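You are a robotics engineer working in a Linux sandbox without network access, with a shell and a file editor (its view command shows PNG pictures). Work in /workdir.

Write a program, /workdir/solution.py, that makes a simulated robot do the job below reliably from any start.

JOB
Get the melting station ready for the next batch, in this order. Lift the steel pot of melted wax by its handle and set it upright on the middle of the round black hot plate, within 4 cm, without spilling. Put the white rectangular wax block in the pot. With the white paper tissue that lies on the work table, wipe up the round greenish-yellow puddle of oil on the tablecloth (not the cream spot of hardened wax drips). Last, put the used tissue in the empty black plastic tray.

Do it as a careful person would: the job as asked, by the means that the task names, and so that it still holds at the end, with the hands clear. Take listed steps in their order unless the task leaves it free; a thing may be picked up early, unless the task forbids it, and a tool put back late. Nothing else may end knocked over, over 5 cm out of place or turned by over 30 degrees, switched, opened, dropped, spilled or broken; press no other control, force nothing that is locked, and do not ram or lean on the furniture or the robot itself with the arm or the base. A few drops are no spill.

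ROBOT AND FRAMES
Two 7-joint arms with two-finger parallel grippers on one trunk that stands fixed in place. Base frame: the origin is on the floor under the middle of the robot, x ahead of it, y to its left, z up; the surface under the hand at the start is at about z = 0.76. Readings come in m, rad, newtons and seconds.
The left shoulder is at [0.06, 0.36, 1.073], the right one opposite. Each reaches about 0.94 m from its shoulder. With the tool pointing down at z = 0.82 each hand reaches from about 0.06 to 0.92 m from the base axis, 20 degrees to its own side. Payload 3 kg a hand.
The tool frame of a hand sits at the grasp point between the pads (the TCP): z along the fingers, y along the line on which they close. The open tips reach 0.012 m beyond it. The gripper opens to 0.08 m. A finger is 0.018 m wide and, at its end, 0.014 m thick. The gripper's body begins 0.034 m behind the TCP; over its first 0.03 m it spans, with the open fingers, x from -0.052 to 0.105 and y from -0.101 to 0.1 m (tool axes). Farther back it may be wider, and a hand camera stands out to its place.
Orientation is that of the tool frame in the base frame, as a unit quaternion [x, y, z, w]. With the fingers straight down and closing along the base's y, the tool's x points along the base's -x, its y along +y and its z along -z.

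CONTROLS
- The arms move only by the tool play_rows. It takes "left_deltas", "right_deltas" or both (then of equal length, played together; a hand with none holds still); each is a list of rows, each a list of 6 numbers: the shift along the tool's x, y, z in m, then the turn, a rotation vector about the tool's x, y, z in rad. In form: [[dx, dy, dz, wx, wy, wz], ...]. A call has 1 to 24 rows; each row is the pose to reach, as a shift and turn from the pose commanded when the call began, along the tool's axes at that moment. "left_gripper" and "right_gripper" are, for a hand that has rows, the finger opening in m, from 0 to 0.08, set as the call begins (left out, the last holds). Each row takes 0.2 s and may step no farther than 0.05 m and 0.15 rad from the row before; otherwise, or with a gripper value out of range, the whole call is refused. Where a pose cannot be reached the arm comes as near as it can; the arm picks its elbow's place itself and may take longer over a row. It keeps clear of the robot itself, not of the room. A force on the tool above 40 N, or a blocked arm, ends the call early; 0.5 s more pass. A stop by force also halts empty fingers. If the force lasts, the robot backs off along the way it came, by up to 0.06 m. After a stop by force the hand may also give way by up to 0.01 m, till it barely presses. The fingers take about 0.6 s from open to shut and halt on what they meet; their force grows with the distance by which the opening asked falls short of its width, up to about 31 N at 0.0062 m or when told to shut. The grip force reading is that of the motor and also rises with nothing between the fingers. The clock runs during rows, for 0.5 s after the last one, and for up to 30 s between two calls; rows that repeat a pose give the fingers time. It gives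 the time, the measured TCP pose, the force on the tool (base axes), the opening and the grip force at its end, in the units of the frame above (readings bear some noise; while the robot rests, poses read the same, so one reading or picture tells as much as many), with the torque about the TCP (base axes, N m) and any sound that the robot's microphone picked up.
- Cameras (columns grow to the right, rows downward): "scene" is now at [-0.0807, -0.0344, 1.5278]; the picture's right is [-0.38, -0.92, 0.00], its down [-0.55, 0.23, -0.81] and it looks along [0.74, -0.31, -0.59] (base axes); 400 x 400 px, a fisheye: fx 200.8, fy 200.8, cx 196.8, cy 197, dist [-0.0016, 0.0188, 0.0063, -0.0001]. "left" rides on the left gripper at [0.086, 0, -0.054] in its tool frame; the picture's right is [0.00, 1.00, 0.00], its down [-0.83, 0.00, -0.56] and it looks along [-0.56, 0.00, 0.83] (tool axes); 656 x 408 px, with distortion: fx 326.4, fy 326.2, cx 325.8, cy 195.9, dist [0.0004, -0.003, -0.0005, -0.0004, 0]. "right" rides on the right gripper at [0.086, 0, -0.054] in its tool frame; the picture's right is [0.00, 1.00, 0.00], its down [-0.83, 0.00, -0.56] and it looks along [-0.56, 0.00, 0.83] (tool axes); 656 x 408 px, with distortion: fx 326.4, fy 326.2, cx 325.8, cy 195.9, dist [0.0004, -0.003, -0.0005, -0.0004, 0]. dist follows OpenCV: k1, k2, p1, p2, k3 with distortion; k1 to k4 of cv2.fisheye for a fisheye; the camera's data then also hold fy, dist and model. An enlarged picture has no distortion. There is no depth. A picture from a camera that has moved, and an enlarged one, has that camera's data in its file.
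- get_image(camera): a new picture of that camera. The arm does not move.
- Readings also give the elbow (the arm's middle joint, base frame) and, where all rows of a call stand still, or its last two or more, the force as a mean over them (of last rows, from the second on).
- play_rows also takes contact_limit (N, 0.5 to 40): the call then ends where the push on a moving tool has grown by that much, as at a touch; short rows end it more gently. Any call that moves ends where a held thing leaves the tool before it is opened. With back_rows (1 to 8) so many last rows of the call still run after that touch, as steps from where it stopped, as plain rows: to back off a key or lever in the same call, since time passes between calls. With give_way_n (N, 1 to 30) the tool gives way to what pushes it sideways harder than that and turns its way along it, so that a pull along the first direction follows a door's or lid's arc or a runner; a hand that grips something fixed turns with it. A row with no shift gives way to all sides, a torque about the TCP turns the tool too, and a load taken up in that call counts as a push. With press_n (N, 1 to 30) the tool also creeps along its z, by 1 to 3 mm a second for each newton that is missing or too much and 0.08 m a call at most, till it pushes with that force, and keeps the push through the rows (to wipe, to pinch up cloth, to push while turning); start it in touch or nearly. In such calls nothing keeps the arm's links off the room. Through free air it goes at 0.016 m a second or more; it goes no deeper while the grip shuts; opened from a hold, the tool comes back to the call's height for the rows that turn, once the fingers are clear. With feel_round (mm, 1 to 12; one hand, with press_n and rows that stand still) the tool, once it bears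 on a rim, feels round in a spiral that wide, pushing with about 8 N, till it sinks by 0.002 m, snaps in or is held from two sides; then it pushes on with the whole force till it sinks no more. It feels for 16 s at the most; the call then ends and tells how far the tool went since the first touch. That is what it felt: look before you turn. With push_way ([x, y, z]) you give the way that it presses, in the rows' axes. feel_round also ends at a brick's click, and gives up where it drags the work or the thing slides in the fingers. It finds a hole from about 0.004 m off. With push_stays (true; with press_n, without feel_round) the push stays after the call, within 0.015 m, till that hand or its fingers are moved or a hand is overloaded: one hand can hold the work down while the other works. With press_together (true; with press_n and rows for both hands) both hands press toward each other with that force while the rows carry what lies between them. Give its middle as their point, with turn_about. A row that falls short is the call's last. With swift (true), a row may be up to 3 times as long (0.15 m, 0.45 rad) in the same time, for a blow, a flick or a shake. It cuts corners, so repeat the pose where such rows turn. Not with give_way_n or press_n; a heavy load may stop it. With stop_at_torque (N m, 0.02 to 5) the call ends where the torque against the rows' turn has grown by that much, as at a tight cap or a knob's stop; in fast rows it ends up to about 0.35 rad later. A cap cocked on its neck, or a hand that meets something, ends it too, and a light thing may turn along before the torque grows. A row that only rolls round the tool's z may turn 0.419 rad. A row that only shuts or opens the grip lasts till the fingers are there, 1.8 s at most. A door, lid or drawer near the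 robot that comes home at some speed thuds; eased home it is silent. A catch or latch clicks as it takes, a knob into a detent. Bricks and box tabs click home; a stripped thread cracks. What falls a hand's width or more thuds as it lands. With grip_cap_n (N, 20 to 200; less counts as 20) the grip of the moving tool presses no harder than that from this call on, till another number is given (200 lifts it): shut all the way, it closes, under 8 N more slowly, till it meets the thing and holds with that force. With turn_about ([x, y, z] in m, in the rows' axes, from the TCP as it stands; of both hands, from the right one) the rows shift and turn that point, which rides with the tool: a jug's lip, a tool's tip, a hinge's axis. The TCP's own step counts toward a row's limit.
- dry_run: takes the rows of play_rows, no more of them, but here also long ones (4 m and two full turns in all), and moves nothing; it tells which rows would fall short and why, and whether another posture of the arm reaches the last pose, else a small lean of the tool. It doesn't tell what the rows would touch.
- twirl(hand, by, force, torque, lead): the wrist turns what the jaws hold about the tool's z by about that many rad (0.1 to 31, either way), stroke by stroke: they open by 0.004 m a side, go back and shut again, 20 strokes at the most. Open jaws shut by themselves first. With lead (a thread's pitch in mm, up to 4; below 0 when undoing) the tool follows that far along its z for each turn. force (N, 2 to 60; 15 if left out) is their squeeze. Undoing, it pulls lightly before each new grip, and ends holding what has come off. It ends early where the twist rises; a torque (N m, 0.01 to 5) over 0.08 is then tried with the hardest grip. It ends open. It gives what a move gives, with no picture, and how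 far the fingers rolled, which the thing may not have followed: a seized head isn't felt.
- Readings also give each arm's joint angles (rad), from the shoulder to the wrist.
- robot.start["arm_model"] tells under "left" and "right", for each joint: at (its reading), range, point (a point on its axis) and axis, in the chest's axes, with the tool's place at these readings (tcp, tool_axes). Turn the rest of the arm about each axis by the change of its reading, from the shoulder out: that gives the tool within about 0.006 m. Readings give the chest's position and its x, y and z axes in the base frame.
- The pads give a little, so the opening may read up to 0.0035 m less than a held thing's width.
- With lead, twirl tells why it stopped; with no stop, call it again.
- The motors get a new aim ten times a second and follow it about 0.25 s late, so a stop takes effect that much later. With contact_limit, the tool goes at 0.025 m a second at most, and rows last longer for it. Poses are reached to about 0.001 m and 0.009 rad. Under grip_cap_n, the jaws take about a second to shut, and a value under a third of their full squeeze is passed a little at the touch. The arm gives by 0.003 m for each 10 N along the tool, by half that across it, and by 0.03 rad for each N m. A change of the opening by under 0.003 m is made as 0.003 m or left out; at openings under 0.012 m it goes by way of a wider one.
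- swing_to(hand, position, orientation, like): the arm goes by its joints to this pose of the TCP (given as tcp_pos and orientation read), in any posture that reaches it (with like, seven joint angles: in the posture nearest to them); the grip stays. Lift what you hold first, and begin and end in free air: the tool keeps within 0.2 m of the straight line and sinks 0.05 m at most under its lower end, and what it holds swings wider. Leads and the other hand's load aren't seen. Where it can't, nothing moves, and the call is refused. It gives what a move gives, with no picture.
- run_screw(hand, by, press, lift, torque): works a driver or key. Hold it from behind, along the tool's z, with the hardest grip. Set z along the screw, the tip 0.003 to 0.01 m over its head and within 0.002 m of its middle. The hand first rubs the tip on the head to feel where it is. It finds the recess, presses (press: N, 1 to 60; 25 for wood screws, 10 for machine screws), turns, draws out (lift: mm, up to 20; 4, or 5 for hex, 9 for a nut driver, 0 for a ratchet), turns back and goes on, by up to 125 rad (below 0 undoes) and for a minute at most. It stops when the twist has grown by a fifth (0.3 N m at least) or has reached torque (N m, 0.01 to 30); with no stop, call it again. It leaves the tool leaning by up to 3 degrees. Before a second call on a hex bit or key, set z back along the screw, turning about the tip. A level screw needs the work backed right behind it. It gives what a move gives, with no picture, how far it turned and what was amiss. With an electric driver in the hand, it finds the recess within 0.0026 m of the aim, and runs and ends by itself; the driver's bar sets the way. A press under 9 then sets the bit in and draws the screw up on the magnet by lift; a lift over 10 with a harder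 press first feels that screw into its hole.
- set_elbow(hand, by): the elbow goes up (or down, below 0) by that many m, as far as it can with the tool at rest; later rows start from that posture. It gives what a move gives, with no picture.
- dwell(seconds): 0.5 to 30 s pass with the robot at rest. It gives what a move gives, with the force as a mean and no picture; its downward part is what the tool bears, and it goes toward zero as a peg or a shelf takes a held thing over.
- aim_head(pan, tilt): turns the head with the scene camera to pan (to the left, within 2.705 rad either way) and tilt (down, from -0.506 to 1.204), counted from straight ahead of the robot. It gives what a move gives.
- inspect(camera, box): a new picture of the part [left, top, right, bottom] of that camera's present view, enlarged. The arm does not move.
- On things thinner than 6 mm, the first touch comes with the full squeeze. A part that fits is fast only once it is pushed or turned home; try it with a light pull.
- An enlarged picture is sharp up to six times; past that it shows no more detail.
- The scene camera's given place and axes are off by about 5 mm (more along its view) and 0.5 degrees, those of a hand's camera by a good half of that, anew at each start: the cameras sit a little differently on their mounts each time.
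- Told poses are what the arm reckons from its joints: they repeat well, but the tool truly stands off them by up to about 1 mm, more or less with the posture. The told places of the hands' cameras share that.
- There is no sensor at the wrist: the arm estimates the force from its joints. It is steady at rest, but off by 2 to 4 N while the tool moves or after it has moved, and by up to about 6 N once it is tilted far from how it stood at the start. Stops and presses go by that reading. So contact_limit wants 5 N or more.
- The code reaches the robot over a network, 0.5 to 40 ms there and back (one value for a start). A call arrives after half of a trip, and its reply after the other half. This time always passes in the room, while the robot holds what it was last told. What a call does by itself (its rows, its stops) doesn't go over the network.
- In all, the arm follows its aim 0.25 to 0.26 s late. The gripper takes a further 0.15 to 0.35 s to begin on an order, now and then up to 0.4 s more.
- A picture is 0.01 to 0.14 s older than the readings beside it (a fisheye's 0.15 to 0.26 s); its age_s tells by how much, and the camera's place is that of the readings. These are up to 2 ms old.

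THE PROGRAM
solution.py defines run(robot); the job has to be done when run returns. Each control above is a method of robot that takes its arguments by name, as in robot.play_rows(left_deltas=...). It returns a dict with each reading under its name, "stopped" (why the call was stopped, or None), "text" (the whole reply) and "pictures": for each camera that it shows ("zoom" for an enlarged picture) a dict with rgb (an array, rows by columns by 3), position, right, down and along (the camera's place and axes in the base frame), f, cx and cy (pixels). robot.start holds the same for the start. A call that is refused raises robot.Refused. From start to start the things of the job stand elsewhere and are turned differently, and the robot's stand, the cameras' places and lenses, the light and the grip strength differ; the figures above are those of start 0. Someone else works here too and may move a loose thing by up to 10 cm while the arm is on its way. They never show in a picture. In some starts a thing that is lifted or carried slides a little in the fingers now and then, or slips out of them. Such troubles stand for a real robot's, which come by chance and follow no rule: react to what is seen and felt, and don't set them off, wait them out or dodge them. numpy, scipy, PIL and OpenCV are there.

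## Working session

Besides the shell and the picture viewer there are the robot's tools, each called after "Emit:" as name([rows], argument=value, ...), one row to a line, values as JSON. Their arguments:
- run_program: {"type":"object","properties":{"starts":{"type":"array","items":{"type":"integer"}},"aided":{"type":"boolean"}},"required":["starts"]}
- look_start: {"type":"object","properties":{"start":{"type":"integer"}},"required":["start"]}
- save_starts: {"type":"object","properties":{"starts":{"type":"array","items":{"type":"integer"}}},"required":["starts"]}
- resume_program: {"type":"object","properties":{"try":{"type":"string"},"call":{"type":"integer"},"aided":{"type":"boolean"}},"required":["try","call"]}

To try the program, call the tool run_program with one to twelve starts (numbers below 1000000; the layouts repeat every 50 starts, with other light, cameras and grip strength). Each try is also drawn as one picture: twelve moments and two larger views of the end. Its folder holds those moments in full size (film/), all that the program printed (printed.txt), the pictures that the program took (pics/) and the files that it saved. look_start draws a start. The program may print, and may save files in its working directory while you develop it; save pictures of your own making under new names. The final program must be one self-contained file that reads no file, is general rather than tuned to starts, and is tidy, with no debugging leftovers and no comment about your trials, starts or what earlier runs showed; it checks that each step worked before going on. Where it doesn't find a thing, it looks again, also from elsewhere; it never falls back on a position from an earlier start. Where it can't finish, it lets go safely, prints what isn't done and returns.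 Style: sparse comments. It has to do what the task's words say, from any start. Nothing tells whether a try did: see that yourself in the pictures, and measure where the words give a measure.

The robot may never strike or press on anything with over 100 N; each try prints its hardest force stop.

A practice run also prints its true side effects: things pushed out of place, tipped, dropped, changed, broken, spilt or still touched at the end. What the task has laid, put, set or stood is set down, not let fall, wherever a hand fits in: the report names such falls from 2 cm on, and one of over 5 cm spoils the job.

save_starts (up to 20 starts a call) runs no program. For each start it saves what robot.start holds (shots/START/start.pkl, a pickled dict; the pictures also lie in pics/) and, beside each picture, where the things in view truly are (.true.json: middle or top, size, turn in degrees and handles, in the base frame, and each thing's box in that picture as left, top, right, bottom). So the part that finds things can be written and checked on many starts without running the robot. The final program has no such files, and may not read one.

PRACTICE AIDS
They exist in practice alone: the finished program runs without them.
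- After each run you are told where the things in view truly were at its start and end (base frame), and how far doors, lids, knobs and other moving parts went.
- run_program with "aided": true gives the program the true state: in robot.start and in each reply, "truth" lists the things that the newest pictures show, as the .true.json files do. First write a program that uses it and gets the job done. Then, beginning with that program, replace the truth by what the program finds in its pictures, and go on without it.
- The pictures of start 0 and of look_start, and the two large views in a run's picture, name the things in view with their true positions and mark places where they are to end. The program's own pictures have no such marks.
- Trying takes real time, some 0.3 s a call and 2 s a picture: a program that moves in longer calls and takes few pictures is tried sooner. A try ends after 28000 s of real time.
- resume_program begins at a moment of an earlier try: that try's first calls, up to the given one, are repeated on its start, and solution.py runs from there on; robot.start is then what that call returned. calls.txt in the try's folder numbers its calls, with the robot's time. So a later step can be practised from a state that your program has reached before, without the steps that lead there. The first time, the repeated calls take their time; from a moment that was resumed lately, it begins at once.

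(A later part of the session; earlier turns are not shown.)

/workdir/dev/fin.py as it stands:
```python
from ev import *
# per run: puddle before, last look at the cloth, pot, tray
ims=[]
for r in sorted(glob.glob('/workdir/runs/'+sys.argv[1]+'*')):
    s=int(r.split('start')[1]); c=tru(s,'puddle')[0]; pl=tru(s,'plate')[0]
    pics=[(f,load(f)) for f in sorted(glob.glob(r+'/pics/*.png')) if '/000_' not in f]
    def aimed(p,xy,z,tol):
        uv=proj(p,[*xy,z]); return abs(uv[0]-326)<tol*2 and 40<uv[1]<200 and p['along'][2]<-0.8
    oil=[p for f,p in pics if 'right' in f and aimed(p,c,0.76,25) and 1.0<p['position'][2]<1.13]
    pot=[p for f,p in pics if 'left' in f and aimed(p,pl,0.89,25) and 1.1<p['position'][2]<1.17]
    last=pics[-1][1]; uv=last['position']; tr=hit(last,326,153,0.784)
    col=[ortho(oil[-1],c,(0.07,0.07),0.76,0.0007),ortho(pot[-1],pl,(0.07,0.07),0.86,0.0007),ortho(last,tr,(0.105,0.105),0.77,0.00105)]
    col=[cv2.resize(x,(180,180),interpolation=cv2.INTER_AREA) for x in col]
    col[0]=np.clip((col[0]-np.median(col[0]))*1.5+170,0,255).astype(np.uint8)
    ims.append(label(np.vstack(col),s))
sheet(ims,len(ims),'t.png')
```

```bash
cd /workdir; cat src/d_arm.py
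```

```text
class Setback(Exception):
    """This attempt has failed; another may work."""


class Bump(Setback):
    """The hand was stopped on its way down."""


class Unfinished(Exception):
    """The job cannot go on."""


Hold = namedtuple('Hold', 'name width origin')


def attitude(turn, lean):
    """Fingers down, turned about the vertical; a lean above 0 raises the camera's side of the hand."""
    return Rotation.from_euler('ZY', [turn, lean]).as_matrix() @ DOWN


class Arm:
    def __init__(self, robot, side):
        self.robot, self.side = robot, side
        self.shoulder = np.add(robot.start['chest position'], robot.start['arm_model'][side]['point'][0])
        self.outward = -np.pi if side == 'left' else np.pi  # the turn that puts the camera on the far side
        self.partner = self.white = self.hold = None
        self.parked, self.lost_along = False, []
        self.read(robot.start)
        self.settle(0.0)

    def read(self, reply):
        self.pos = np.array(reply[self.side + '_tcp_pos'], float)
        self.axes = Rotation.from_quat(reply[self.side + '_orientation']).as_matrix()
        self.elbow = np.array(reply[self.side + '_elbow'], float)
        self.width = float(reply[self.side + '_width'])
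        DEBUG['F'] = reply[self.side + '_contact_force']; DEBUG['t'] = reply['time_s']

    def settle(self, near_turn):
        """Takes the measured pose for the commanded one."""
        self.aim, self.aim_axes = self.pos, self.axes
        self.turn = near_turn + wrap(np.arctan2(-self.axes[0, 1], self.axes[1, 1]) - near_turn)
        self.lean = np.arctan2(self.axes[2, 0], -self.axes[2, 2])

    def play(self, poses, opening=None, may_end=False, **options):
        """Goes through (position, turn, lean) poses. To end early is a setback, unless it may."""
        self.parked = False
        if opening is not None:
            options[self.side + '_gripper'] = float(opening)
        for first in range(0, len(poses), 24):
            part, began, back = poses[first:first + 24], self.aim, self.aim_axes.T
            rows = [[*back @ (p - self.aim), *Rotation.from_matrix(back @ attitude(turn, lean)).as_rotvec()]
                    for p, turn, lean in part]
            reply = self.robot.play_rows(**{self.side + '_deltas': np.array(rows).tolist()}, **options)
            self.read(reply)
            self.aim, self.turn, self.lean = part[-1]
            self.aim_axes = attitude(self.turn, self.lean)
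            ended = reply['stopped'] or ('out of reach' if gap(self.pos, self.aim) > 0.01 else '')
            if ended:
                log('  ended', self.side, DEBUG['t'], self.pos, self.aim, ended[:130], [l[:200] for l in reply['text'].splitlines() if 'short' in l])
                self.settle(part[len(part) // 2][1])
            if self.hold and ('left the tool' in ended or self.width < 0.3 * self.hold.width):
                name, self.hold = self.hold.name, None
                self.lost_along = np.linspace(self.pos[:2], began[:2], 1 + round(gap(self.pos[:2], began[:2]) / 0.08))
                raise Setback(f'the {name} slipped out')
            if ended and not may_end:
                raise Setback(f'the {self.side} arm did not get there ({ended})')
            if ended:
                break

    def move(self, position, turn=None, lean=None, step=0.045, ease=False, **options):
        start = np.array([*self.aim, self.turn, self.lean])
        end = np.array([*position, self.turn if turn is None else turn, self.lean if lean is None else lean])
        rows = max(gap(start[:3], end[:3]) / step, gap(start[3:], end[3:]) / (3 * step), 1)
        share = np.linspace(0, 1, int(np.ceil(rows * (1.6 if ease else 1))) + 1)[1:]
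        if ease:
            share = (1 - np.cos(np.pi * share)) / 2
        self.play([(p[:3], p[3], p[4]) for p in start + share[:, None] * (end - start)], **options)

    def lower(self, z, limit, step=0.01):
        """Goes down to z or to a touch, and tells how far above z it ended."""
        self.move(at(self.aim[:2], z), step=step, may_end=True, contact_limit=limit)
        return self.pos[2] - z

    def rise(self, z=CRUISE, **options):
        if self.aim[2] < z - 0.002:
            self.move(at(self.aim[:2], z), **options)

    def grip(self, opening):
        self.play([(self.aim, self.turn, self.lean)] * 4, opening, may_end=True)

    def take(self, name, least, most):
        self.grip(0.0)
        log('take', name, self.width, DEBUG['t'])
        if not least < self.width < most:
            raise Setback(f'the fingers missed the {name}')
        self.hold, self.lost_along = Hold(name, self.width, (self.aim, self.turn, self.lean)), []

    def let_go(self, play=0.025):
        self.hold = None
        self.grip(min(self.width + play, 0.08))
        self.move(self.aim + 0.05 * UP, step=0.02, may_end=True)
        self.move(at(self.aim[:2], max(self.aim[2], CRUISE)), opening=0.08, may_end=True)

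    def put_back(self):
        """Sets what is held down where it came from, or else where it is, and lifts the open hand clear."""
        if self.hold:
            position, turn, lean = self.hold.origin
            with suppress(Setback):
                self.travel(position + 0.03 * UP, turn, lean, step=0.015, ease=True)
            with suppress(Setback):
                if self.hold:
                    self.lower(position[2], 8)
        self.let_go()

    def travel(self, position, turn, lean, alone=True, **options):
        """Up, across above everything on the table, and down."""
        if alone:
            self.partner.park()
        if self.hold:
            options.setdefault('step', 0.035)
        self.rise(**options)
        self.move(at(position[:2], max(position[2], CRUISE)), turn, lean, **options)
        self.lift_elbow()
        if position[2] < CRUISE:
            self.move(position, **options)

    def lift_elbow(self):
        """Keeps the elbow from straying sideways, toward the wall or the trunk."""
        wrist = (self.pos - 0.2 * self.axes[:, 2] - self.shoulder)[:2]
        if abs(turned(self.elbow[:2] - self.shoulder[:2], -np.arctan2(wrist[1], wrist[0]))[1]) > 0.09:
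            log('  elbow', self.side, self.elbow)
            self.read(self.robot.set_elbow(hand=self.side, by=0.3))

    def park(self):
        if not self.parked:
            self.travel(np.array(PARK[self.side]), 0.85 * self.outward, 0.0, alone=False, may_end=True)
            self.parked = True

    def holds_tissue(self):
        return self.hold is not None and self.hold.name == 'tissue'

    def view(self):
        solids = [[(x, side * (self.width / 2 + y), z) for y, z in part for x in (-0.011, 0.011)]
                  for side in (-1, 1) for part in FINGER] + [HELD_TISSUE] * self.holds_tissue()
        picture = self.robot.get_image(camera=self.side)['pictures'][self.side]
        return View(picture, [self.pos + np.array(corners) @ self.axes.T for corners in solids], self.white)

    def look(self, xy, z, height, turn=None, lean=None, alone=True):
        """Views the point from this height above it, in the part of the picture that the hand leaves free."""
        slant = CAMERA_SLANT - (0.32 if self.holds_tissue() else 0.13)
        turn = self.outward if turn is None else turn
        if lean is None:
            lean = np.interp(gap(xy, self.shoulder[:2]), [0.3, 0.5], [0.0, slant])
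        axes = attitude(turn, lean)
        sight = axes @ [-np.sin(slant), 0, np.cos(slant)]
        self.travel(at(xy, z) + sight * height / sight[2] - axes @ CAMERA, turn, lean, alone, may_end=True)
        return self.view()

    def survey(self, xy, turn=None):
        """A wide view of the table, which also tells how this camera renders the cloth."""
        self.white = None
        view = self.look(xy, TABLE, 0.46, turn)
        self.white = view.white
        return view

    def turns(self, angle):
        """The turns within the wrist's range that put the tool's x along this line, the most outward first."""
        turns = [t for t in wrap(angle, np.pi) + np.pi * np.arange(-2, 3) if abs(t - 0.5 * self.outward) < 2.1]
        return sorted(turns, key=lambda t: abs(t - self.outward))

    def reaches(self, position, turn, lean):
        """Whether the arm is long enough for this pose, and neither elbow nor wrist need fold too far."""
        tool = attitude(turn, lean)[:, 2]
        flange = position - FLANGE * tool - self.shoulder
        along, aside = flange @ tool, np.linalg.norm(np.cross(flange, tool)) - WRIST_OFFSET
        span = np.hypot(along, aside)
        if not 0.235 < span < UPPER_ARM + FOREARM - 0.006:
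            return False
        at_wrist = np.arccos((span ** 2 + FOREARM ** 2 - UPPER_ARM ** 2) / (2 * span * FOREARM))
        return np.arctan2(aside, along) - at_wrist > -0.32

    def lean_to_reach(self, position, turn, wish=0.0):
        """The lean nearest to the wished one with which the arm gets there, or None."""
        leans = wish + np.array(sorted(np.arange(-16, 17) * 0.02, key=abs))
        return next((float(lean) for lean in leans if self.reaches(position, turn, lean)), None)

    def stances(self, position, angle):
        """The (turn, lean) pairs that reach the position with the tool's x along this line, upright ones first."""
        pairs = [(turn, self.lean_to_reach(position, turn)) for turn in self.turns(angle)]
        return sorted([pair for pair in pairs if pair[1] is not None], key=lambda pair: abs(pair[1]))
```

```bash
cd /workdir; cat src/e_job.py
```

```text
Thing = namedtuple('Thing', 'name see z height', defaults=[0.28])
THE_PLATE = Thing('hot plate', see_plate, PLATE_TOP)
THE_POT = Thing('pot', see_pot, TABLE + POT_RIM)
THE_SET_POT = Thing('pot', see_pot, PLATE_TOP + POT_RIM, 0.25)
THE_SET_BOWL = Thing('pot on the hot plate', see_bowl, PLATE_TOP + POT_RIM, 0.25)
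THE_BLOCK = Thing('wax block', see_block, TABLE + BLOCK[2])
THE_PUDDLE = Thing('oil puddle', see_puddle, TABLE)
THE_TISSUE = Thing('tissue', see_tissue, TABLE + TISSUE[2])
THE_TRAY = Thing('tray', see_tray, TABLE + TRAY[2], 0.36)


class Job:
    def __init__(self, robot):
        self.left, self.right = Arm(robot, 'left'), Arm(robot, 'right')
        self.left.partner, self.right.partner = self.right, self.left
        self.last, self.views = {}, {}
        self.oil, self.wipes, self.touch = np.empty((0, 2)), 0, TABLE + TIPS
        self.pot, self.used_tissue, self.bumps = THE_POT, None, 0

    def turn_to_look(self, arm):
        """Past a held tissue, the camera takes in the whole tray only from the tray's long side."""
        return arm.turns(self.last[THE_TRAY].angle + np.pi / 2)[0] if arm.holds_tissue() else None

    def look_closely(self, arm, thing, xy):
        spot = None
        for _ in range(3):
            self.views[thing] = arm.look(xy, thing.z, thing.height, self.turn_to_look(arm))
            DEBUG.clear()
            spot = thing.see(self.views[thing], xy, 0.12, thing.z)
            log('close', arm.side, thing.name, spot and spot[:3], DEBUG)
            if spot is None or gap(spot.xy, xy) < 0.035:
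                break
            xy = spot.xy
        if spot is None or spot.score < 1:
            return None
        self.last[thing] = spot
        return spot

    def leads(self, arm, thing):
        """Places worth a close look, each with an arm: where the thing last was, then what wider views suggest."""
        if thing is self.used_tissue:  # too faint for the wide views
            places = np.array([*arm.lost_along, self.last[thing].xy])
            yield from ((arm, xy) for xy in [*places, *places[0] + ring(0.09, 6)])
            return
        if thing in self.last:
            yield arm, self.last[thing].xy
        if arm.holds_tissue():
            yield from ((arm, self.last[thing].xy + k * unit(self.turn_to_look(arm))) for k in (0.08, -0.08))
        for eye in (arm, arm.partner):
            for xy in np.array(LOOKOUTS[eye.side]):
                DEBUG.clear()
                glimpse = thing.see(eye.survey(xy, self.turn_to_look(eye)), xy, 0.35, thing.z)
                log('wide', eye.side, thing.name, glimpse and glimpse[:3], DEBUG)
                if glimpse:
                    yield eye, glimpse.xy

    def find(self, arm, thing):
        for eye, xy in self.leads(arm, thing):
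            spot = self.look_closely(eye, thing, xy)
            if spot:
                return spot
        raise Unfinished(f'the {thing.name} was not found')

    def approach(self, arm, thing, hover, spot=None):
        """Brings the hand over the thing with hover(spot), and makes sure that it is still there."""
        spot = spot or self.find(arm, thing)
        for _ in range(4):
            hover(spot)
            DEBUG.clear()
            again = thing.see(arm.view(), spot.xy, 0.04, thing.z)
            log('hover', thing.name, again and again[:3], DEBUG)
            if again and gap(again.xy, spot.xy) < 0.012:
                return spot
            before, spot = spot, self.find(arm, thing)
            if gap(before.xy, spot.xy) < 0.008:
                hover(spot)
                return spot
        raise Setback(f'the {thing.name} does not stay in place')

    def bowl_in_hand(self):
        """How far the pot's middle is ahead of the left fingers, and to their side."""
        arm = self.left
        heading = arm.turn - arm.outward
        rim = arm.pos[2] - POT_HANDLE + POT_RIM - (POT_GRIP * (POT_LEAN - arm.lean) if arm.hold else 0)
        DEBUG.clear()
        bowl = see_bowl(arm.view(), arm.pos[:2] + POT_GRIP * unit(heading), 0.05, rim)
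        log('in hand', arm.width, bowl and turned(bowl.xy - arm.pos[:2], -heading), DEBUG)
        return np.array([POT_GRIP, 0.0]) if bowl is None else turned(bowl.xy - arm.pos[:2], -heading)

    def pot_onto_plate(self):
        arm, thing = self.left, self.pot
        handle_z, set_z = thing.z - POT_RIM + POT_HANDLE, PLATE_TOP + POT_HANDLE
        if thing is THE_POT:
            self.find(arm, THE_PLATE)
        plate = self.last[THE_PLATE].xy

        def hover(pot):
            grasp, turn = at(pot.xy - POT_GRIP * unit(pot.angle), handle_z), pot.angle + arm.outward
            lean = arm.lean_to_reach(grasp, turn, POT_LEAN) or POT_LEAN / 2
            log('pot lean', lean)
            arm.travel(grasp + 0.07 * UP, turn, min(lean, POT_LEAN), opening=0.07)

        self.approach(arm, thing, hover)
        if arm.lower(handle_z, 8) > 0.003:
            raise Bump('the hand does not get down to the handle')
        # The held pot will hide the hot plate from the left hand, so the right hand watches it from the side.
        side_view = self.right.look(plate, PLATE_TOP, 0.34, turn=1.15, lean=-0.45, alone=False)
        seen = see_plate(side_view, plate, 0.15, PLATE_TOP)
        log('watch', seen and seen[:3])
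        if thing is THE_POT and seen and gap(seen.xy, plate) > 0.03:
            raise Setback('the hot plate has moved')
        if gap(self.bowl_in_hand(), [POT_GRIP, 0.0]) > 0.015:
            raise Setback('the pot has moved')
        arm.grip(0.045)
        arm.take('pot', 0.026, 0.038)
        self.pot = THE_POT

        ahead, low = unit(POT_HEADING), set_z + 0.012 + 0.15 * (POT_LEAN - arm.lean)  # with less lean the pot sags
        arm.rise(low + 0.038, step=0.015, ease=True)
        if thing is THE_POT:
            arm.move(at(plate - (POT_GRIP + 0.14) * ahead, arm.aim[2]), POT_HEADING + arm.outward, step=0.02, ease=True)
        arm.move(at(plate - POT_GRIP * ahead, arm.aim[2]), POT_HEADING + arm.outward, step=0.02, ease=True)
        arm.move(at(plate - turned(self.bowl_in_hand(), POT_HEADING), low), step=0.01, ease=True)
        if not hot_plate_stayed(side_view, self.right.view(), plate):
            raise Setback('the hot plate has moved')
        if arm.lower(set_z - 0.001, 10, step=0.003) > 0.01:
            raise Bump('something is in the way on the hot plate')
        arm.let_go()

        bowl = self.look_closely(arm, THE_SET_BOWL, plate)
        if bowl is None or gap(bowl.xy, plate) > 0.022:
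            if bowl and gap(bowl.xy, plate) < 0.06:
                self.pot, self.last[THE_SET_POT] = THE_SET_POT, bowl
            raise Setback('the pot is not on the middle of the hot plate')

    def pick_block(self, arm):
        def hover(block):
            grasp = at(block.xy, TABLE + block.size[2])
            stances = arm.stances(grasp, block.angle)
            if not stances:
                raise Setback('the wax block is out of reach')
            to_plate = self.last[THE_PLATE].xy - block.xy
            if np.linalg.norm(to_plate) < 0.4:  # keep the camera away from the tall things around the plate
                stances.sort(key=lambda s: (abs(s[1]) > 0.1, -unit(s[0]) @ to_plate))
            arm.travel(grasp + 0.07 * UP, *stances[self.bumps % len(stances)], opening=0.07)

        block = self.approach(arm, THE_BLOCK, hover, self.last[THE_BLOCK])
        if arm.lower(TABLE + block.size[2] - 0.001, 8) > 0.004:
            raise Bump('something is in the way of the wax block')
        arm.take('wax block', block.size[1] - 0.004, block.size[1] + 0.003)
        return block

    def block_in_pot(self):
        bowl = self.find(self.left, THE_SET_BOWL)
        found = block_lies_in(self.views[THE_SET_BOWL], bowl.xy)
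        log('block in pot', found, DEBUG)
        return found

    def block_into_pot(self):
        arm = self.left
        if THE_BLOCK in self.last and self.block_in_pot():
            return
        block = self.find(arm, THE_BLOCK)
        if not arm.stances(at(block.xy, THE_BLOCK.z), block.angle):
            self.pass_block(block)
        self.pick_block(arm)

        def hover(bowl):
            turn = arm.outward + np.clip(np.arctan2(*(bowl.xy - arm.shoulder[:2])[::-1]), -0.1, 0.1)
            low = at(bowl.xy, PLATE_TOP + 0.034)  # any lower, and the hand meets the rim
            if arm.lean_to_reach(low, turn) != 0:
                low[:2] += 0.012 * unit(turn)
            lean = arm.lean_to_reach(low, turn)
            lean = 0.32 if lean is None else lean
            log('lay', low, turn, lean)
            arm.travel(low + lean * at(0.01 * unit(turn), 0.025) + 0.09 * UP, turn, lean)

        self.approach(arm, THE_SET_BOWL, hover, self.last[THE_SET_BOWL])
        short = arm.lower(arm.aim[2] - 0.09, 6)
        log('laid', arm.pos, arm.width, DEBUG['F'])
        if short > 0.02:
            raise Bump('the wax block does not go into the pot')
        arm.let_go(0.011)
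        if not self.block_in_pot():
            raise Setback('the wax block is not in the pot')

    def pass_block(self, block):
        """The right hand, which cannot reach the hot plate, sets the block down where the pot stood."""
        self.pick_block(self.right)
        place = at(self.last[THE_POT].xy - [0.05, 0.06], TABLE + block.size[2])
        self.right.travel(place + 0.04 * UP, self.right.outward, 0.0)
        self.right.lower(place[2] - 0.002, 6)
        self.right.let_go()
        self.last[THE_BLOCK] = Spot(place[:2])
        self.find(self.left, THE_BLOCK)

    def note_the_cloth(self, tissue):
        """Keeps the views of the cloth so far, to find the tissue against them once it has lost its shape."""
        earlier = [self.views[thing].without(tissue, 0.008).without(self.last[THE_TRAY], 0.004)
                   for thing in (THE_PUDDLE, THE_TRAY, THE_TISSUE)]

        def see(view, centre, reach, z):
            flat = see_tissue(view, centre, reach, z)
            if flat and flat.score >= 1:
                return flat
            return see_wad(view.without(self.last[THE_TRAY], 0.004), centre, reach, z, earlier)

        self.used_tissue = THE_TISSUE._replace(see=see)
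        self.last[self.used_tissue] = tissue

    def pinch_tissue(self):
        """Both fingertips press on the tissue and gather a pleat; the rest of it lies under them as a pad."""
        arm, tray = self.right, self.last[THE_TRAY]

        def hover(tissue):
            local, angle = turned(tissue.xy - tray.xy, -tray.angle), tissue.angle
            outside = abs(local) - np.array(TRAY[:2]) / 2
            if outside.max() < 0.05:  # the fingers close along the tray's wall, clear of it
                wall = outside.argmax()
                local[wall] += np.copysign(max(0.016 - outside[wall], 0), local[wall])
                angle = tray.angle + (1 - wall) * np.pi / 2
            touch = at(tray.xy + turned(local, tray.angle), TABLE + TIPS)
            stances = arm.stances(touch, angle + np.pi / 2) or arm.stances(touch, angle)
            if not stances:
                raise Setback('the tissue is out of reach')
            arm.travel(touch + 0.07 * UP, *stances[0], opening=np.clip(0.38 * tissue.size[0], 0.028, 0.036))

        tissue = self.approach(arm, self.used_tissue or THE_TISSUE, hover)
        if self.used_tissue is None:
            self.note_the_cloth(tissue)
        arm.lower(TABLE + TIPS + 0.02, 8)
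        if arm.lower(TABLE + TIPS - 0.004, 5, step=0.003) > 0.016:
            raise Bump('something is in the way of the tissue')
        self.touch = min(arm.pos[2], TABLE + TIPS + 0.004)
        log('touch', arm.pos, DEBUG['F'])
        arm.move(arm.aim - 0.002 * UP)
        arm.take('tissue', 0.0008, 0.02)
        arm.move(arm.aim + 0.06 * UP, step=0.02)

    def stroke(self, start, end, turn):
        arm, tray = self.right, self.last[THE_TRAY]
        z = self.touch + max(0.0015 - 0.0005 * self.wipes, -0.001)  # lightly at first, more firmly in later rounds
        line = np.linspace(start, end, int(np.clip(gap(start, end) / 0.006, 2, 19)))
        line = at(line[(abs(turned(line - tray.xy, -tray.angle)) > np.array(TRAY[:2]) / 2 + 0.028).any(1)], z)
        if len(line) < 2:
            return
        if arm.aim[2] > self.touch + 0.05:
            arm.travel(line[0] + 0.02 * UP, turn, 0.0)
        else:
            arm.move(line[0] + 0.02 * UP, turn, 0.0, step=0.035)
        path = [line[0] + 0.009 * UP, line[0] + 0.003 * UP, *line, line[-1] + 0.01 * UP, line[-1] + 0.03 * UP]
        arm.play([(p, turn, 0.0) for p in path])
        log('stroke', start, end, arm.width, DEBUG['t'])

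    def oil_left(self, view, reach):
        """The points that are still oily; what the view does not show counts as it was."""
        puddle = self.last[THE_PUDDLE].xy
        plan = Plan(view, puddle, 0.09, TABLE, 0.001)
        unseen = self.oil[plan.take(plan.seen.astype(float), self.oil) < 0.5]
        log('oil', len(oily_points(plan, puddle, reach)), DEBUG['films'], len(unseen))
        return np.concatenate([unseen, oily_points(plan, puddle, reach)])

    def wipe_over(self, points, turn):
        """Side by side strokes that cover the points, the middle one first."""
        local = turned(points, -turn)
        low, span = local[:, 1].min(), np.ptp(local[:, 1]) + 1e-6
        count = int(np.ceil(span / 0.02))
        lanes = ((local[:, 1] - low) / span * count).astype(int)
        for lane in sorted(set(lanes), key=lambda k: abs(k - (count - 1) / 2)):
            x, y = local[lanes == lane].T
            self.stroke(*turned(np.array([[x.min() - 0.022, y.mean()], [x.max() + 0.03, y.mean()]]), turn), turn)

    def wipe_oil(self):
        arm, turn = self.right, 0.85 * self.right.outward
        if not len(self.oil):
            self.find(arm, THE_PUDDLE)
            self.oil = self.oil_left(self.views[THE_PUDDLE], 0.05)
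        if arm.hold is None:
            self.find(arm, THE_TRAY)
            self.pinch_tissue()
        arm.rise()
        while self.wipes < 8:
            self.wipe_over(self.oil, turn)
            self.wipes += 1
            left = self.oil_left(arm.look(self.last[THE_PUDDLE].xy + 0.015 * unit(turn), TABLE, 0.34, turn), 0.08)
            if self.wipes == 1:  # a film hardly shows on the cloth's print, so all of the place is wiped twice
                left = np.concatenate([left, self.oil])
            if len(left) < 15:
                return
            self.oil = left
        print(f'Not done: a film of oil is left on about {len(self.oil) / 100:.0f} square cm of the cloth.')

    def tissue_in_tray(self):
        tray = self.find(self.right, THE_TRAY)
        found = tissue_lies_in(self.views[THE_TRAY], tray)
        log('tissue in tray', found, DEBUG)
        return found

    def tissue_into_tray(self):
        arm = self.right
        if arm.hold is None:
            if self.tissue_in_tray():
                return
            self.pinch_tissue()

        def hover(tray):
            ways = []
            for along, turn in product((0, 0.02, -0.02, 0.04, -0.04), arm.turns(tray.angle + np.pi / 2)):
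                xy = tray.xy + along * unit(tray.angle) + 0.011 * unit(turn)  # the tissue trails behind the fingers
                lean = arm.lean_to_reach(at(xy, self.touch), turn)
                if lean is not None:
                    ways.append((abs(lean) + 2 * abs(along), xy, turn, lean))
            if not ways:
                raise Setback('the tray is out of reach')
            _, xy, turn, lean = sorted(ways, key=lambda way: way[0])[2 * self.bumps % len(ways)]
            log('tray way', xy - tray.xy, turn, lean)
            arm.travel(at(xy, CRUISE), turn, lean)

        tray = self.approach(arm, THE_TRAY, hover, self.last[THE_TRAY])
        arm.move(at(arm.aim[:2], TABLE + 0.07))
        if not tray_is_there(arm.view(), tray):
            tray = self.approach(arm, THE_TRAY, hover)
        if arm.lower(self.touch + 0.008, 6) > 0.015:
            raise Bump('something is in the way in the tray')
        log('tray', arm.pos)
        self.last[self.used_tissue] = tray
        arm.let_go(0.055)
        if not self.tissue_in_tray():
            raise Setback('the tissue is not in the tray')

    def carry_out(self, step):
        self.bumps = 0
        for attempts_left in reversed(range(6)):
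            try:
                return step()
            except Setback as setback:
                log('SETBACK', setback)
                self.bumps += isinstance(setback, Bump)
                if not attempts_left or self.bumps == 3:
                    raise Unfinished(setback) from setback
                if not self.right.holds_tissue():
                    self.free_hands()

    def free_hands(self):
        for arm in (self.left, self.right):
            if arm.hold or arm.aim[2] < CRUISE - 0.002 or arm.width < 0.05:
                arm.put_back()


def run(robot):
    job = Job(robot)
    steps = [('setting the pot on the hot plate', job.pot_onto_plate),
             ('putting the wax block in the pot', job.block_into_pot),
             ('wiping up the oil', job.wipe_oil),
             ('putting the tissue in the tray', job.tissue_into_tray)]
    try:
        while steps:
            job.carry_out(steps[0][1])
            steps.pop(0)
    except Exception as trouble:
        log(__import__('traceback').format_exc())
        print(f'Stopped: {trouble}. Not done: {", ".join(name for name, _ in steps)}.')
    with suppress(robot.Refused):
        job.free_hands()
        job.left.park()
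        job.right.park()
```

Emit:
run_program(starts=[158,153,161,162,163,164])

```text
start 158: the program ran to its end; ended at 197 s after 117 calls; force stops 0; side effects: none; picture: runs/029_start158/film.png
truly, at the start (base frame, m): melting pot middle [0.48, 0.04, 0.792], turned -90.0 degrees; hot plate top [0.78, 0.16, 0.832], turned -90.0 degrees; wax block middle [0.296, 0.043, 0.769], turned 83.0 degrees; paper tissue middle [0.631, -0.163, 0.767], its own corners [[0.635, -0.114, 0.766], [0.631, -0.114, 0.766], [0.631, -0.114, 0.767], [0.635, -0.114, 0.767]], 29% lying open; black plastic tray middle [0.351, -0.354, 0.772], turned 6.0 degrees; plastic beaker middle [0.718, -0.005, 0.816], turned -132.0 degrees; fringed coaster middle [0.668, -0.384, 0.762], turned -90.0 degrees; power strip switch middle [0.569, 0.313, 0.79], turned to 12.0 degrees (shut -12.0, open 12.0); heat dial middle [0.736, 0.1, 0.782], turned to 0.0 degrees (shut 0.0, open 180.0); hot plate cord middle [0.588, 0.257, 0.749]; hot plate plug middle [0.65, 0.313, 0.79], turned -90.0 degrees; power strip middle [0.613, 0.313, 0.774], turned -90.0 degrees; empty tealight tin middle [0.725, 0.356, 0.868], turned -93.0 degrees; empty tealight tin middle [0.713, 0.352, 0.847], turned -74.0 degrees; empty tealight tin middle [0.751, 0.345, 0.872], turned -80.0 degrees; wood slice coaster middle [0.714, -0.001, 0.765], turned -50.0 degrees
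truly, at the end (base frame, m): melting pot middle [0.735, 0.151, 0.864], turned -79.0 degrees; hot plate top [0.78, 0.16, 0.832], turned -90.0 degrees; wax block middle [0.782, 0.158, 0.845], turned -6.0 degrees; paper tissue middle [0.376, -0.358, 0.766], its own corners [[0.37, -0.368, 0.767], [0.375, -0.362, 0.764], [0.368, -0.363, 0.764], [0.387, -0.355, 0.764]], 7% lying open; black plastic tray middle [0.351, -0.354, 0.772], turned 6.0 degrees; empty tealight tin middle [0.699, 0.428, 0.87], turned -107.0 degrees; power strip switch middle [0.569, 0.313, 0.79], turned to 12.0 degrees (shut -12.0, open 12.0); empty tealight tin middle [0.725, 0.356, 0.868], turned -93.0 degrees; empty tealight tin middle [0.7, 0.396, 0.855], turned -90.0 degrees; empty tealight tin middle [0.713, 0.352, 0.847], turned -74.0 degrees; empty tealight tin middle [0.703, 0.372, 0.84], turned -91.0 degrees; empty tealight tin middle [0.751, 0.345, 0.872], turned -80.0 degrees; hot plate plug middle [0.65, 0.313, 0.79], turned -90.0 degrees; empty tealight tin middle [0.718, 0.433, 0.857], turned -103.0 degrees; empty tealight tin middle [0.736, 0.402, 0.86], turned 172.0 degrees; empty tealight tin middle [0.705, 0.418, 0.84], turned -80.0 degrees
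truly, parts that move: power strip switch turns from -12 (shut) to 12 (open) degrees: 12 at the start, 12 to 12 on the way, 12 at the end; heat dial turns from 0 (shut) to 180 (open) degrees: 0 at the start, 0 to 0 on the way, 0 at the end

start 153: the program ran to its end; ended at 209 s after 125 calls; force stops 0; side effects: none; picture: runs/029_start153/film.png
truly, at the start (base frame, m): melting pot middle [0.48, 0.14, 0.792], turned -90.0 degrees; hot plate top [0.78, 0.26, 0.832], turned -90.0 degrees; wax block middle [0.308, -0.108, 0.769], turned -88.0 degrees; paper tissue middle [0.631, -0.064, 0.767], its own corners [[0.635, -0.014, 0.766], [0.631, -0.014, 0.766], [0.631, -0.014, 0.767], [0.635, -0.015, 0.767]], 29% lying open; black plastic tray middle [0.372, -0.319, 0.772], turned -103.0 degrees; fringed coaster middle [0.668, -0.284, 0.762], turned -90.0 degrees; plastic beaker middle [0.718, 0.095, 0.816], turned -132.0 degrees; wicked tealight tin middle [0.717, -0.131, 0.77], turned 4.0 degrees; heat dial middle [0.736, 0.199, 0.782], turned to 0.0 degrees (shut 0.0, open 180.0); wicked tealight tin middle [0.756, -0.131, 0.77], turned 17.0 degrees; glass votive candle middle [0.789, -0.28, 0.786], turned -84.0 degrees; wicked tealight tin middle [0.748, -0.093, 0.771], turned -157.0 degrees; wood slice coaster middle [0.714, 0.099, 0.765], turned -50.0 degrees; glass votive candle middle [0.781, -0.332, 0.786], turned -48.0 degrees; power strip switch middle [0.569, 0.412, 0.79], turned to 12.0 degrees (shut -12.0, open 12.0); wick holder stick middle [0.797, -0.156, 0.773], turned -164.0 degrees
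truly, at the end (base frame, m): melting pot middle [0.734, 0.251, 0.864], turned -78.0 degrees; hot plate top [0.78, 0.26, 0.832], turned -90.0 degrees; wax block middle [0.786, 0.254, 0.845], turned 175.0 degrees; paper tissue middle [0.372, -0.319, 0.767], its own corners [[0.386, -0.323, 0.764], [0.383, -0.323, 0.764], [0.371, -0.319, 0.764], [0.381, -0.299, 0.764]], 10% lying open; black plastic tray middle [0.372, -0.319, 0.772], turned -103.0 degrees; empty tealight tin middle [0.725, 0.456, 0.868], turned -93.0 degrees; hot plate plug middle [0.65, 0.413, 0.79], turned -90.0 degrees; empty tealight tin middle [0.713, 0.452, 0.847], turned -74.0 degrees; empty tealight tin middle [0.751, 0.445, 0.872], turned -80.0 degrees; power strip middle [0.613, 0.413, 0.774], turned -90.0 degrees; empty tealight tin middle [0.703, 0.472, 0.84], turned -91.0 degrees; empty tealight tin middle [0.7, 0.496, 0.855], turned -90.0 degrees; empty tealight tin middle [0.699, 0.528, 0.87], turned -107.0 degrees; hot plate cord middle [0.588, 0.357, 0.749]; empty tealight tin middle [0.779, 0.465, 0.878], turned -76.0 degrees; empty tealight tin middle [0.736, 0.502, 0.86], turned 172.0 degrees
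truly, parts that move: heat dial turns from 0 (shut) to 180 (open) degrees: 0 at the start, 0 to 0 on the way, 0 at the end; power strip switch turns from -12 (shut) to 12 (open) degrees: 12 at the start, 12 to 12 on the way, 12 at the end

start 161: the program ran to its end; ended at 190 s after 113 calls; force stops 0; side effects: none; picture: runs/029_start161/film.png
truly, at the start (base frame, m): melting pot middle [0.48, 0.14, 0.792], turned -90.0 degrees; hot plate top [0.78, 0.26, 0.832], turned -90.0 degrees; wax block middle [0.322, -0.027, 0.769], turned 81.0 degrees; paper tissue middle [0.631, -0.064, 0.767], its own corners [[0.635, -0.014, 0.766], [0.631, -0.014, 0.766], [0.631, -0.014, 0.767], [0.635, -0.015, 0.767]], 29% lying open; black plastic tray middle [0.378, -0.308, 0.772], turned -171.0 degrees; empty tealight tin middle [0.751, 0.445, 0.872], turned -80.0 degrees; empty tealight tin middle [0.725, 0.456, 0.868], turned -93.0 degrees; empty tealight tin middle [0.713, 0.452, 0.847], turned -74.0 degrees; heat dial middle [0.736, 0.199, 0.782], turned to 0.0 degrees (shut 0.0, open 180.0); hot plate middle [0.78, 0.26, 0.796], turned -90.0 degrees; hot plate plug middle [0.65, 0.413, 0.79], turned -90.0 degrees; plastic beaker middle [0.718, 0.095, 0.816], turned -132.0 degrees; empty tealight tin middle [0.779, 0.465, 0.878], turned -76.0 degrees; empty tealight tin middle [0.703, 0.472, 0.84], turned -91.0 degrees; power strip switch middle [0.569, 0.412, 0.79], turned to 12.0 degrees (shut -12.0, open 12.0); empty tealight tin middle [0.759, 0.47, 0.858], turned -88.0 degrees
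truly, at the end (base frame, m): melting pot middle [0.733, 0.252, 0.864], turned -76.0 degrees; hot plate top [0.78, 0.26, 0.832], turned -90.0 degrees; wax block middle [0.787, 0.256, 0.845], turned -4.0 degrees; paper tissue middle [0.386, -0.306, 0.767], its own corners [[0.417, -0.31, 0.768], [0.393, -0.312, 0.765], [0.384, -0.283, 0.764], [0.406, -0.286, 0.764]], 12% lying open; black plastic tray middle [0.378, -0.308, 0.772], turned -171.0 degrees; empty tealight tin middle [0.725, 0.456, 0.868], turned -93.0 degrees; hot plate plug middle [0.65, 0.413, 0.79], turned -90.0 degrees; empty tealight tin middle [0.713, 0.452, 0.847], turned -74.0 degrees; empty tealight tin middle [0.751, 0.445, 0.872], turned -80.0 degrees; power strip middle [0.613, 0.413, 0.774], turned -90.0 degrees; empty tealight tin middle [0.703, 0.472, 0.84], turned -91.0 degrees; empty tealight tin middle [0.7, 0.496, 0.855], turned -90.0 degrees; empty tealight tin middle [0.699, 0.528, 0.87], turned -107.0 degrees; hot plate cord middle [0.588, 0.357, 0.749]; empty tealight tin middle [0.779, 0.465, 0.878], turned -76.0 degrees; empty tealight tin middle [0.736, 0.502, 0.86], turned 172.0 degrees
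truly, parts that move: heat dial turns from 0 (shut) to 180 (open) degrees: 0 at the start, 0 to 0 on the way, 0 at the end; power strip switch turns from -12 (shut) to 12 (open) degrees: 12 at the start, 12 to 12 on the way, 12 at the end

start 162: the program ran to its end; ended at 180 s after 108 calls; force stops 0; side effects: none; picture: runs/029_start162/film.png
truly, at the start (base frame, m): melting pot middle [0.437, 0.043, 0.792], turned -88.0 degrees; hot plate top [0.78, 0.16, 0.832], turned -90.0 degrees; wax block middle [0.3, -0.114, 0.769], turned -127.0 degrees; paper tissue middle [0.631, -0.163, 0.767], its own corners [[0.635, -0.114, 0.766], [0.631, -0.114, 0.766], [0.631, -0.114, 0.767], [0.635, -0.114, 0.767]], 29% lying open; black plastic tray middle [0.514, -0.403, 0.772], turned -74.0 degrees; fringed coaster middle [0.668, -0.384, 0.762], turned -90.0 degrees; wicked tealight tin middle [0.717, -0.231, 0.77], turned 4.0 degrees; wicked tealight tin middle [0.756, -0.231, 0.77], turned 17.0 degrees; wicked tealight tin middle [0.748, -0.193, 0.771], turned -157.0 degrees; wicked tealight tin middle [0.744, -0.153, 0.77], turned -57.0 degrees; wicked tealight tin middle [0.725, -0.117, 0.77], turned 126.0 degrees; glass votive candle middle [0.789, -0.38, 0.786], turned -84.0 degrees; wick holder stick middle [0.797, -0.255, 0.773], turned -164.0 degrees; white tealight middle [0.793, -0.218, 0.767], turned -63.0 degrees; wicked tealight tin middle [0.785, -0.18, 0.771], turned -70.0 degrees; glass votive candle middle [0.781, -0.432, 0.786], turned -48.0 degrees
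truly, at the end (base frame, m): melting pot middle [0.735, 0.153, 0.864], turned -81.0 degrees; hot plate top [0.78, 0.16, 0.832], turned -90.0 degrees; wax block middle [0.782, 0.16, 0.845], turned 174.0 degrees; paper tissue middle [0.519, -0.395, 0.767], its own corners [[0.528, -0.381, 0.766], [0.529, -0.394, 0.764], [0.519, -0.394, 0.764], [0.497, -0.371, 0.764]], 11% lying open; black plastic tray middle [0.514, -0.403, 0.772], turned -74.0 degrees; empty tealight tin middle [0.699, 0.428, 0.87], turned -107.0 degrees; power strip switch middle [0.569, 0.313, 0.79], turned to 12.0 degrees (shut -12.0, open 12.0); empty tealight tin middle [0.725, 0.356, 0.868], turned -93.0 degrees; empty tealight tin middle [0.7, 0.396, 0.855], turned -90.0 degrees; empty tealight tin middle [0.713, 0.352, 0.847], turned -74.0 degrees; empty tealight tin middle [0.703, 0.372, 0.84], turned -91.0 degrees; empty tealight tin middle [0.751, 0.345, 0.872], turned -80.0 degrees; hot plate plug middle [0.65, 0.313, 0.79], turned -90.0 degrees; empty tealight tin middle [0.718, 0.433, 0.857], turned -103.0 degrees; empty tealight tin middle [0.736, 0.402, 0.86], turned 172.0 degrees; empty tealight tin middle [0.705, 0.418, 0.84], turned -80.0 degrees
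truly, parts that move: power strip switch turns from -12 (shut) to 12 (open) degrees: 12 at the start, 12 to 12 on the way, 12 at the end; heat dial turns from 0 (shut) to 180 (open) degrees: 0 at the start, 0 to 0 on the way, 0 at the end

start 163: the program ran to its end; ended at 194 s after 114 calls; force stops 0; side effects: none; picture: runs/029_start163/film.png
truly, at the start (base frame, m): melting pot middle [0.53, 0.09, 0.792], turned -90.0 degrees; hot plate top [0.83, 0.21, 0.832], turned -90.0 degrees; wax block middle [0.373, -0.176, 0.769], turned -12.0 degrees; paper tissue middle [0.681, -0.114, 0.767], its own corners [[0.685, -0.064, 0.766], [0.681, -0.064, 0.766], [0.681, -0.064, 0.767], [0.685, -0.065, 0.767]], 29% lying open; black plastic tray middle [0.403, -0.368, 0.772], turned -19.0 degrees; plastic beaker middle [0.768, 0.045, 0.816], turned -132.0 degrees; power strip switch middle [0.619, 0.362, 0.79], turned to 12.0 degrees (shut -12.0, open 12.0); hot plate cord middle [0.638, 0.307, 0.749]; heat dial middle [0.786, 0.149, 0.782], turned to 0.0 degrees (shut 0.0, open 180.0); hot plate plug middle [0.7, 0.363, 0.79], turned -90.0 degrees; wood slice coaster middle [0.764, 0.049, 0.765], turned -50.0 degrees; power strip middle [0.663, 0.363, 0.774], turned -90.0 degrees; fringed coaster middle [0.718, -0.334, 0.762], turned -90.0 degrees; hot plate middle [0.83, 0.21, 0.796], turned -90.0 degrees; empty tealight tin middle [0.763, 0.402, 0.847], turned -74.0 degrees; empty tealight tin middle [0.775, 0.406, 0.868], turned -93.0 degrees
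truly, at the end (base frame, m): melting pot middle [0.784, 0.204, 0.864], turned -80.0 degrees; hot plate top [0.83, 0.21, 0.832], turned -90.0 degrees; wax block middle [0.834, 0.212, 0.845], turned -5.0 degrees; paper tissue middle [0.414, -0.359, 0.767], its own corners [[0.41, -0.37, 0.764], [0.419, -0.357, 0.764], [0.426, -0.355, 0.764], [0.443, -0.367, 0.764]], 10% lying open; black plastic tray middle [0.403, -0.368, 0.772], turned -19.0 degrees; power strip switch middle [0.619, 0.362, 0.79], turned to 12.0 degrees (shut -12.0, open 12.0); hot plate plug middle [0.7, 0.363, 0.79], turned -90.0 degrees; empty tealight tin middle [0.775, 0.406, 0.868], turned -93.0 degrees; empty tealight tin middle [0.749, 0.478, 0.87], turned -107.0 degrees; power strip middle [0.663, 0.363, 0.774], turned -90.0 degrees; empty tealight tin middle [0.763, 0.402, 0.847], turned -74.0 degrees; empty tealight tin middle [0.75, 0.446, 0.855], turned -90.0 degrees; empty tealight tin middle [0.753, 0.422, 0.84], turned -91.0 degrees; empty tealight tin middle [0.801, 0.395, 0.872], turned -80.0 degrees; hot plate cord middle [0.638, 0.307, 0.749]; empty tealight tin middle [0.755, 0.468, 0.84], turned -80.0 degrees
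truly, parts that move: power strip switch turns from -12 (shut) to 12 (open) degrees: 12 at the start, 12 to 12 on the way, 12 at the end; heat dial turns from 0 (shut) to 180 (open) degrees: 0 at the start, 0 to 0 on the way, 0 at the end

start 164: the program ran to its end; ended at 212 s after 116 calls; force stops 0; side effects: none; picture: runs/029_start164/film.png
truly, at the start (base frame, m): melting pot middle [0.516, 0.11, 0.792], turned -78.0 degrees; hot plate top [0.83, 0.21, 0.832], turned -90.0 degrees; wax block middle [0.568, -0.178, 0.769], turned -31.0 degrees; paper tissue middle [0.681, -0.113, 0.767], its own corners [[0.685, -0.064, 0.766], [0.681, -0.064, 0.766], [0.681, -0.064, 0.767], [0.685, -0.064, 0.767]], 29% lying open; black plastic tray middle [0.473, -0.392, 0.772], turned -78.0 degrees; plastic beaker middle [0.768, 0.045, 0.816], turned -132.0 degrees; heat dial middle [0.786, 0.15, 0.782], turned to 0.0 degrees (shut 0.0, open 180.0); hot plate middle [0.83, 0.21, 0.796], turned -90.0 degrees; wood slice coaster middle [0.764, 0.049, 0.765], turned -50.0 degrees; power strip switch middle [0.619, 0.363, 0.79], turned to 12.0 degrees (shut -12.0, open 12.0); hot plate plug middle [0.7, 0.363, 0.79], turned -90.0 degrees; empty tealight tin middle [0.801, 0.395, 0.872], turned -80.0 degrees; empty tealight tin middle [0.775, 0.406, 0.868], turned -93.0 degrees; hot plate cord middle [0.638, 0.307, 0.749]; empty tealight tin middle [0.763, 0.402, 0.847], turned -74.0 degrees; power strip middle [0.663, 0.363, 0.774], turned -90.0 degrees
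truly, at the end (base frame, m): melting pot middle [0.785, 0.199, 0.864], turned -78.0 degrees; hot plate top [0.83, 0.21, 0.832], turned -90.0 degrees; wax block middle [0.845, 0.205, 0.845], turned 174.0 degrees; paper tissue middle [0.465, -0.394, 0.767], its own corners [[0.468, -0.388, 0.764], [0.457, -0.387, 0.764], [0.445, -0.382, 0.764], [0.45, -0.371, 0.764]], 10% lying open; black plastic tray middle [0.473, -0.392, 0.772], turned -78.0 degrees; power strip switch middle [0.619, 0.363, 0.79], turned to 12.0 degrees (shut -12.0, open 12.0); hot plate plug middle [0.7, 0.363, 0.79], turned -90.0 degrees; empty tealight tin middle [0.775, 0.406, 0.868], turned -93.0 degrees; power strip middle [0.663, 0.363, 0.774], turned -90.0 degrees; empty tealight tin middle [0.749, 0.478, 0.87], turned -107.0 degrees; empty tealight tin middle [0.763, 0.402, 0.847], turned -74.0 degrees; empty tealight tin middle [0.75, 0.446, 0.855], turned -90.0 degrees; empty tealight tin middle [0.753, 0.422, 0.84], turned -91.0 degrees; empty tealight tin middle [0.801, 0.395, 0.872], turned -80.0 degrees; hot plate cord middle [0.638, 0.307, 0.749]; empty tealight tin middle [0.755, 0.468, 0.84], turned -80.0 degrees
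truly, parts that move: heat dial turns from 0 (shut) to 180 (open) degrees: 0 at the start, 0 to 0 on the way, 0 at the end; power strip switch turns from -12 (shut) to 12 (open) degrees: 12 at the start, 12 to 12 on the way, 12 at the end
```

```bash
cd /workdir; cat dev/lg.sh; bash dev/lg.sh 029_start158 029_start153 029_start161 029_start162 029_start163 029_start164 | cut -c1-200 | head -90; grep -h "pot lean" runs/029_*/log.txt; cd dev; python fin.py 029
```

```text
for r in "$@"; do echo "== $r $(cat /workdir/runs/$r/printed.txt | cut -c1-200)"; grep -E 'None|SETBACK|ended|watch|in hand|pot lean|stayed|^lay|take|^oil|tray there|in pot|in tray' /workdir/runs/$r/log.txt | sed -E 's/\{.*(pale=[0-9]+|wad=[0-9]+)\}/\1/; s/\{.*\}//; s/\(\([^)]*\) [-0-9.]+ ([0-9.]+)\)/s=\1/; s/^(oil [0-9]+) .* ([0-9]+)$/\1 u\2/; s/^lay \(.*\) [-0-9.]+/lay/; s/ +ended (left|right) ([0-9.]+) \([^)]*\) \([^)]*\) (stopped in row [0-9]+ \([a-z ]*\): )?/end \2 /' | cut -c1-48 | tr '\n' ';'; echo; done
== 029_start158 
pot lean 0.62;watch s=0.9179;in hand 0.07 (0.1065 -0.0011) ;take pot 0.0323 27.9;in hand 0.0314 (0.1114 0.0011) ;stayed 0.9416;wide left wax block None ;take wax block 0.0353 68.8;lay 0.;block in pot 
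== 029_start153 
pot lean 0.62;watch s=0.8729;in hand 0.0698 (0.1041 -0.0013) ;take pot 0.0324 29.6;in hand 0.0324 (0.1043 -0.0011) ;stayed 0.9449;wide left wax block None ;take wax block 0. 71.;SETBACK the fingers mi
== 029_start161 
pot lean 0.62;watch s=0.8777;in hand 0.07 (0.1023 -0.0024) ;take pot 0.0326 29.4;in hand 0.0326 (0.1032 -0.0022) ;stayed 0.9333;wide left wax block None ;take wax block 0.0352 71.1;lay 0.;block in pot
== 029_start162 
pot lean 0.62;watch s=0.8885;in hand 0.0699 (0.1048 -0.0022) ;take pot 0.0324 27.3;in hand 0.0324 (0.1038 -0.001) ;stayed 0.9125;wide left wax block None ;take wax block 0.0354 65.7;lay 0.;block in po
== 029_start163 
pot lean 0.62;watch s=0.9593;in hand 0.0699 (0.1053 0.0001) ;take pot 0.0324 27.7;in hand 0.0324 (0.1049 0.0008) ;stayed 0.9281;wide left wax block None ;take wax block 0.0354 69.5;lay 0.;block in pot
== 029_start164 
pot lean 0.62;watch s=0.8934;in hand 0.07 (0.1049 0.0008) ;take pot 0.0333 28.6;in hand 0.0328 (0.1091 0.0011) ;stayed 0.9593;wide left wax block None ;take wax block 0.0354 85.9;lay 0.;block in pot T
pot lean 0.62
pot lean 0.62
pot lean 0.62
pot lean 0.62
pot lean 0.62
pot lean 0.62
```

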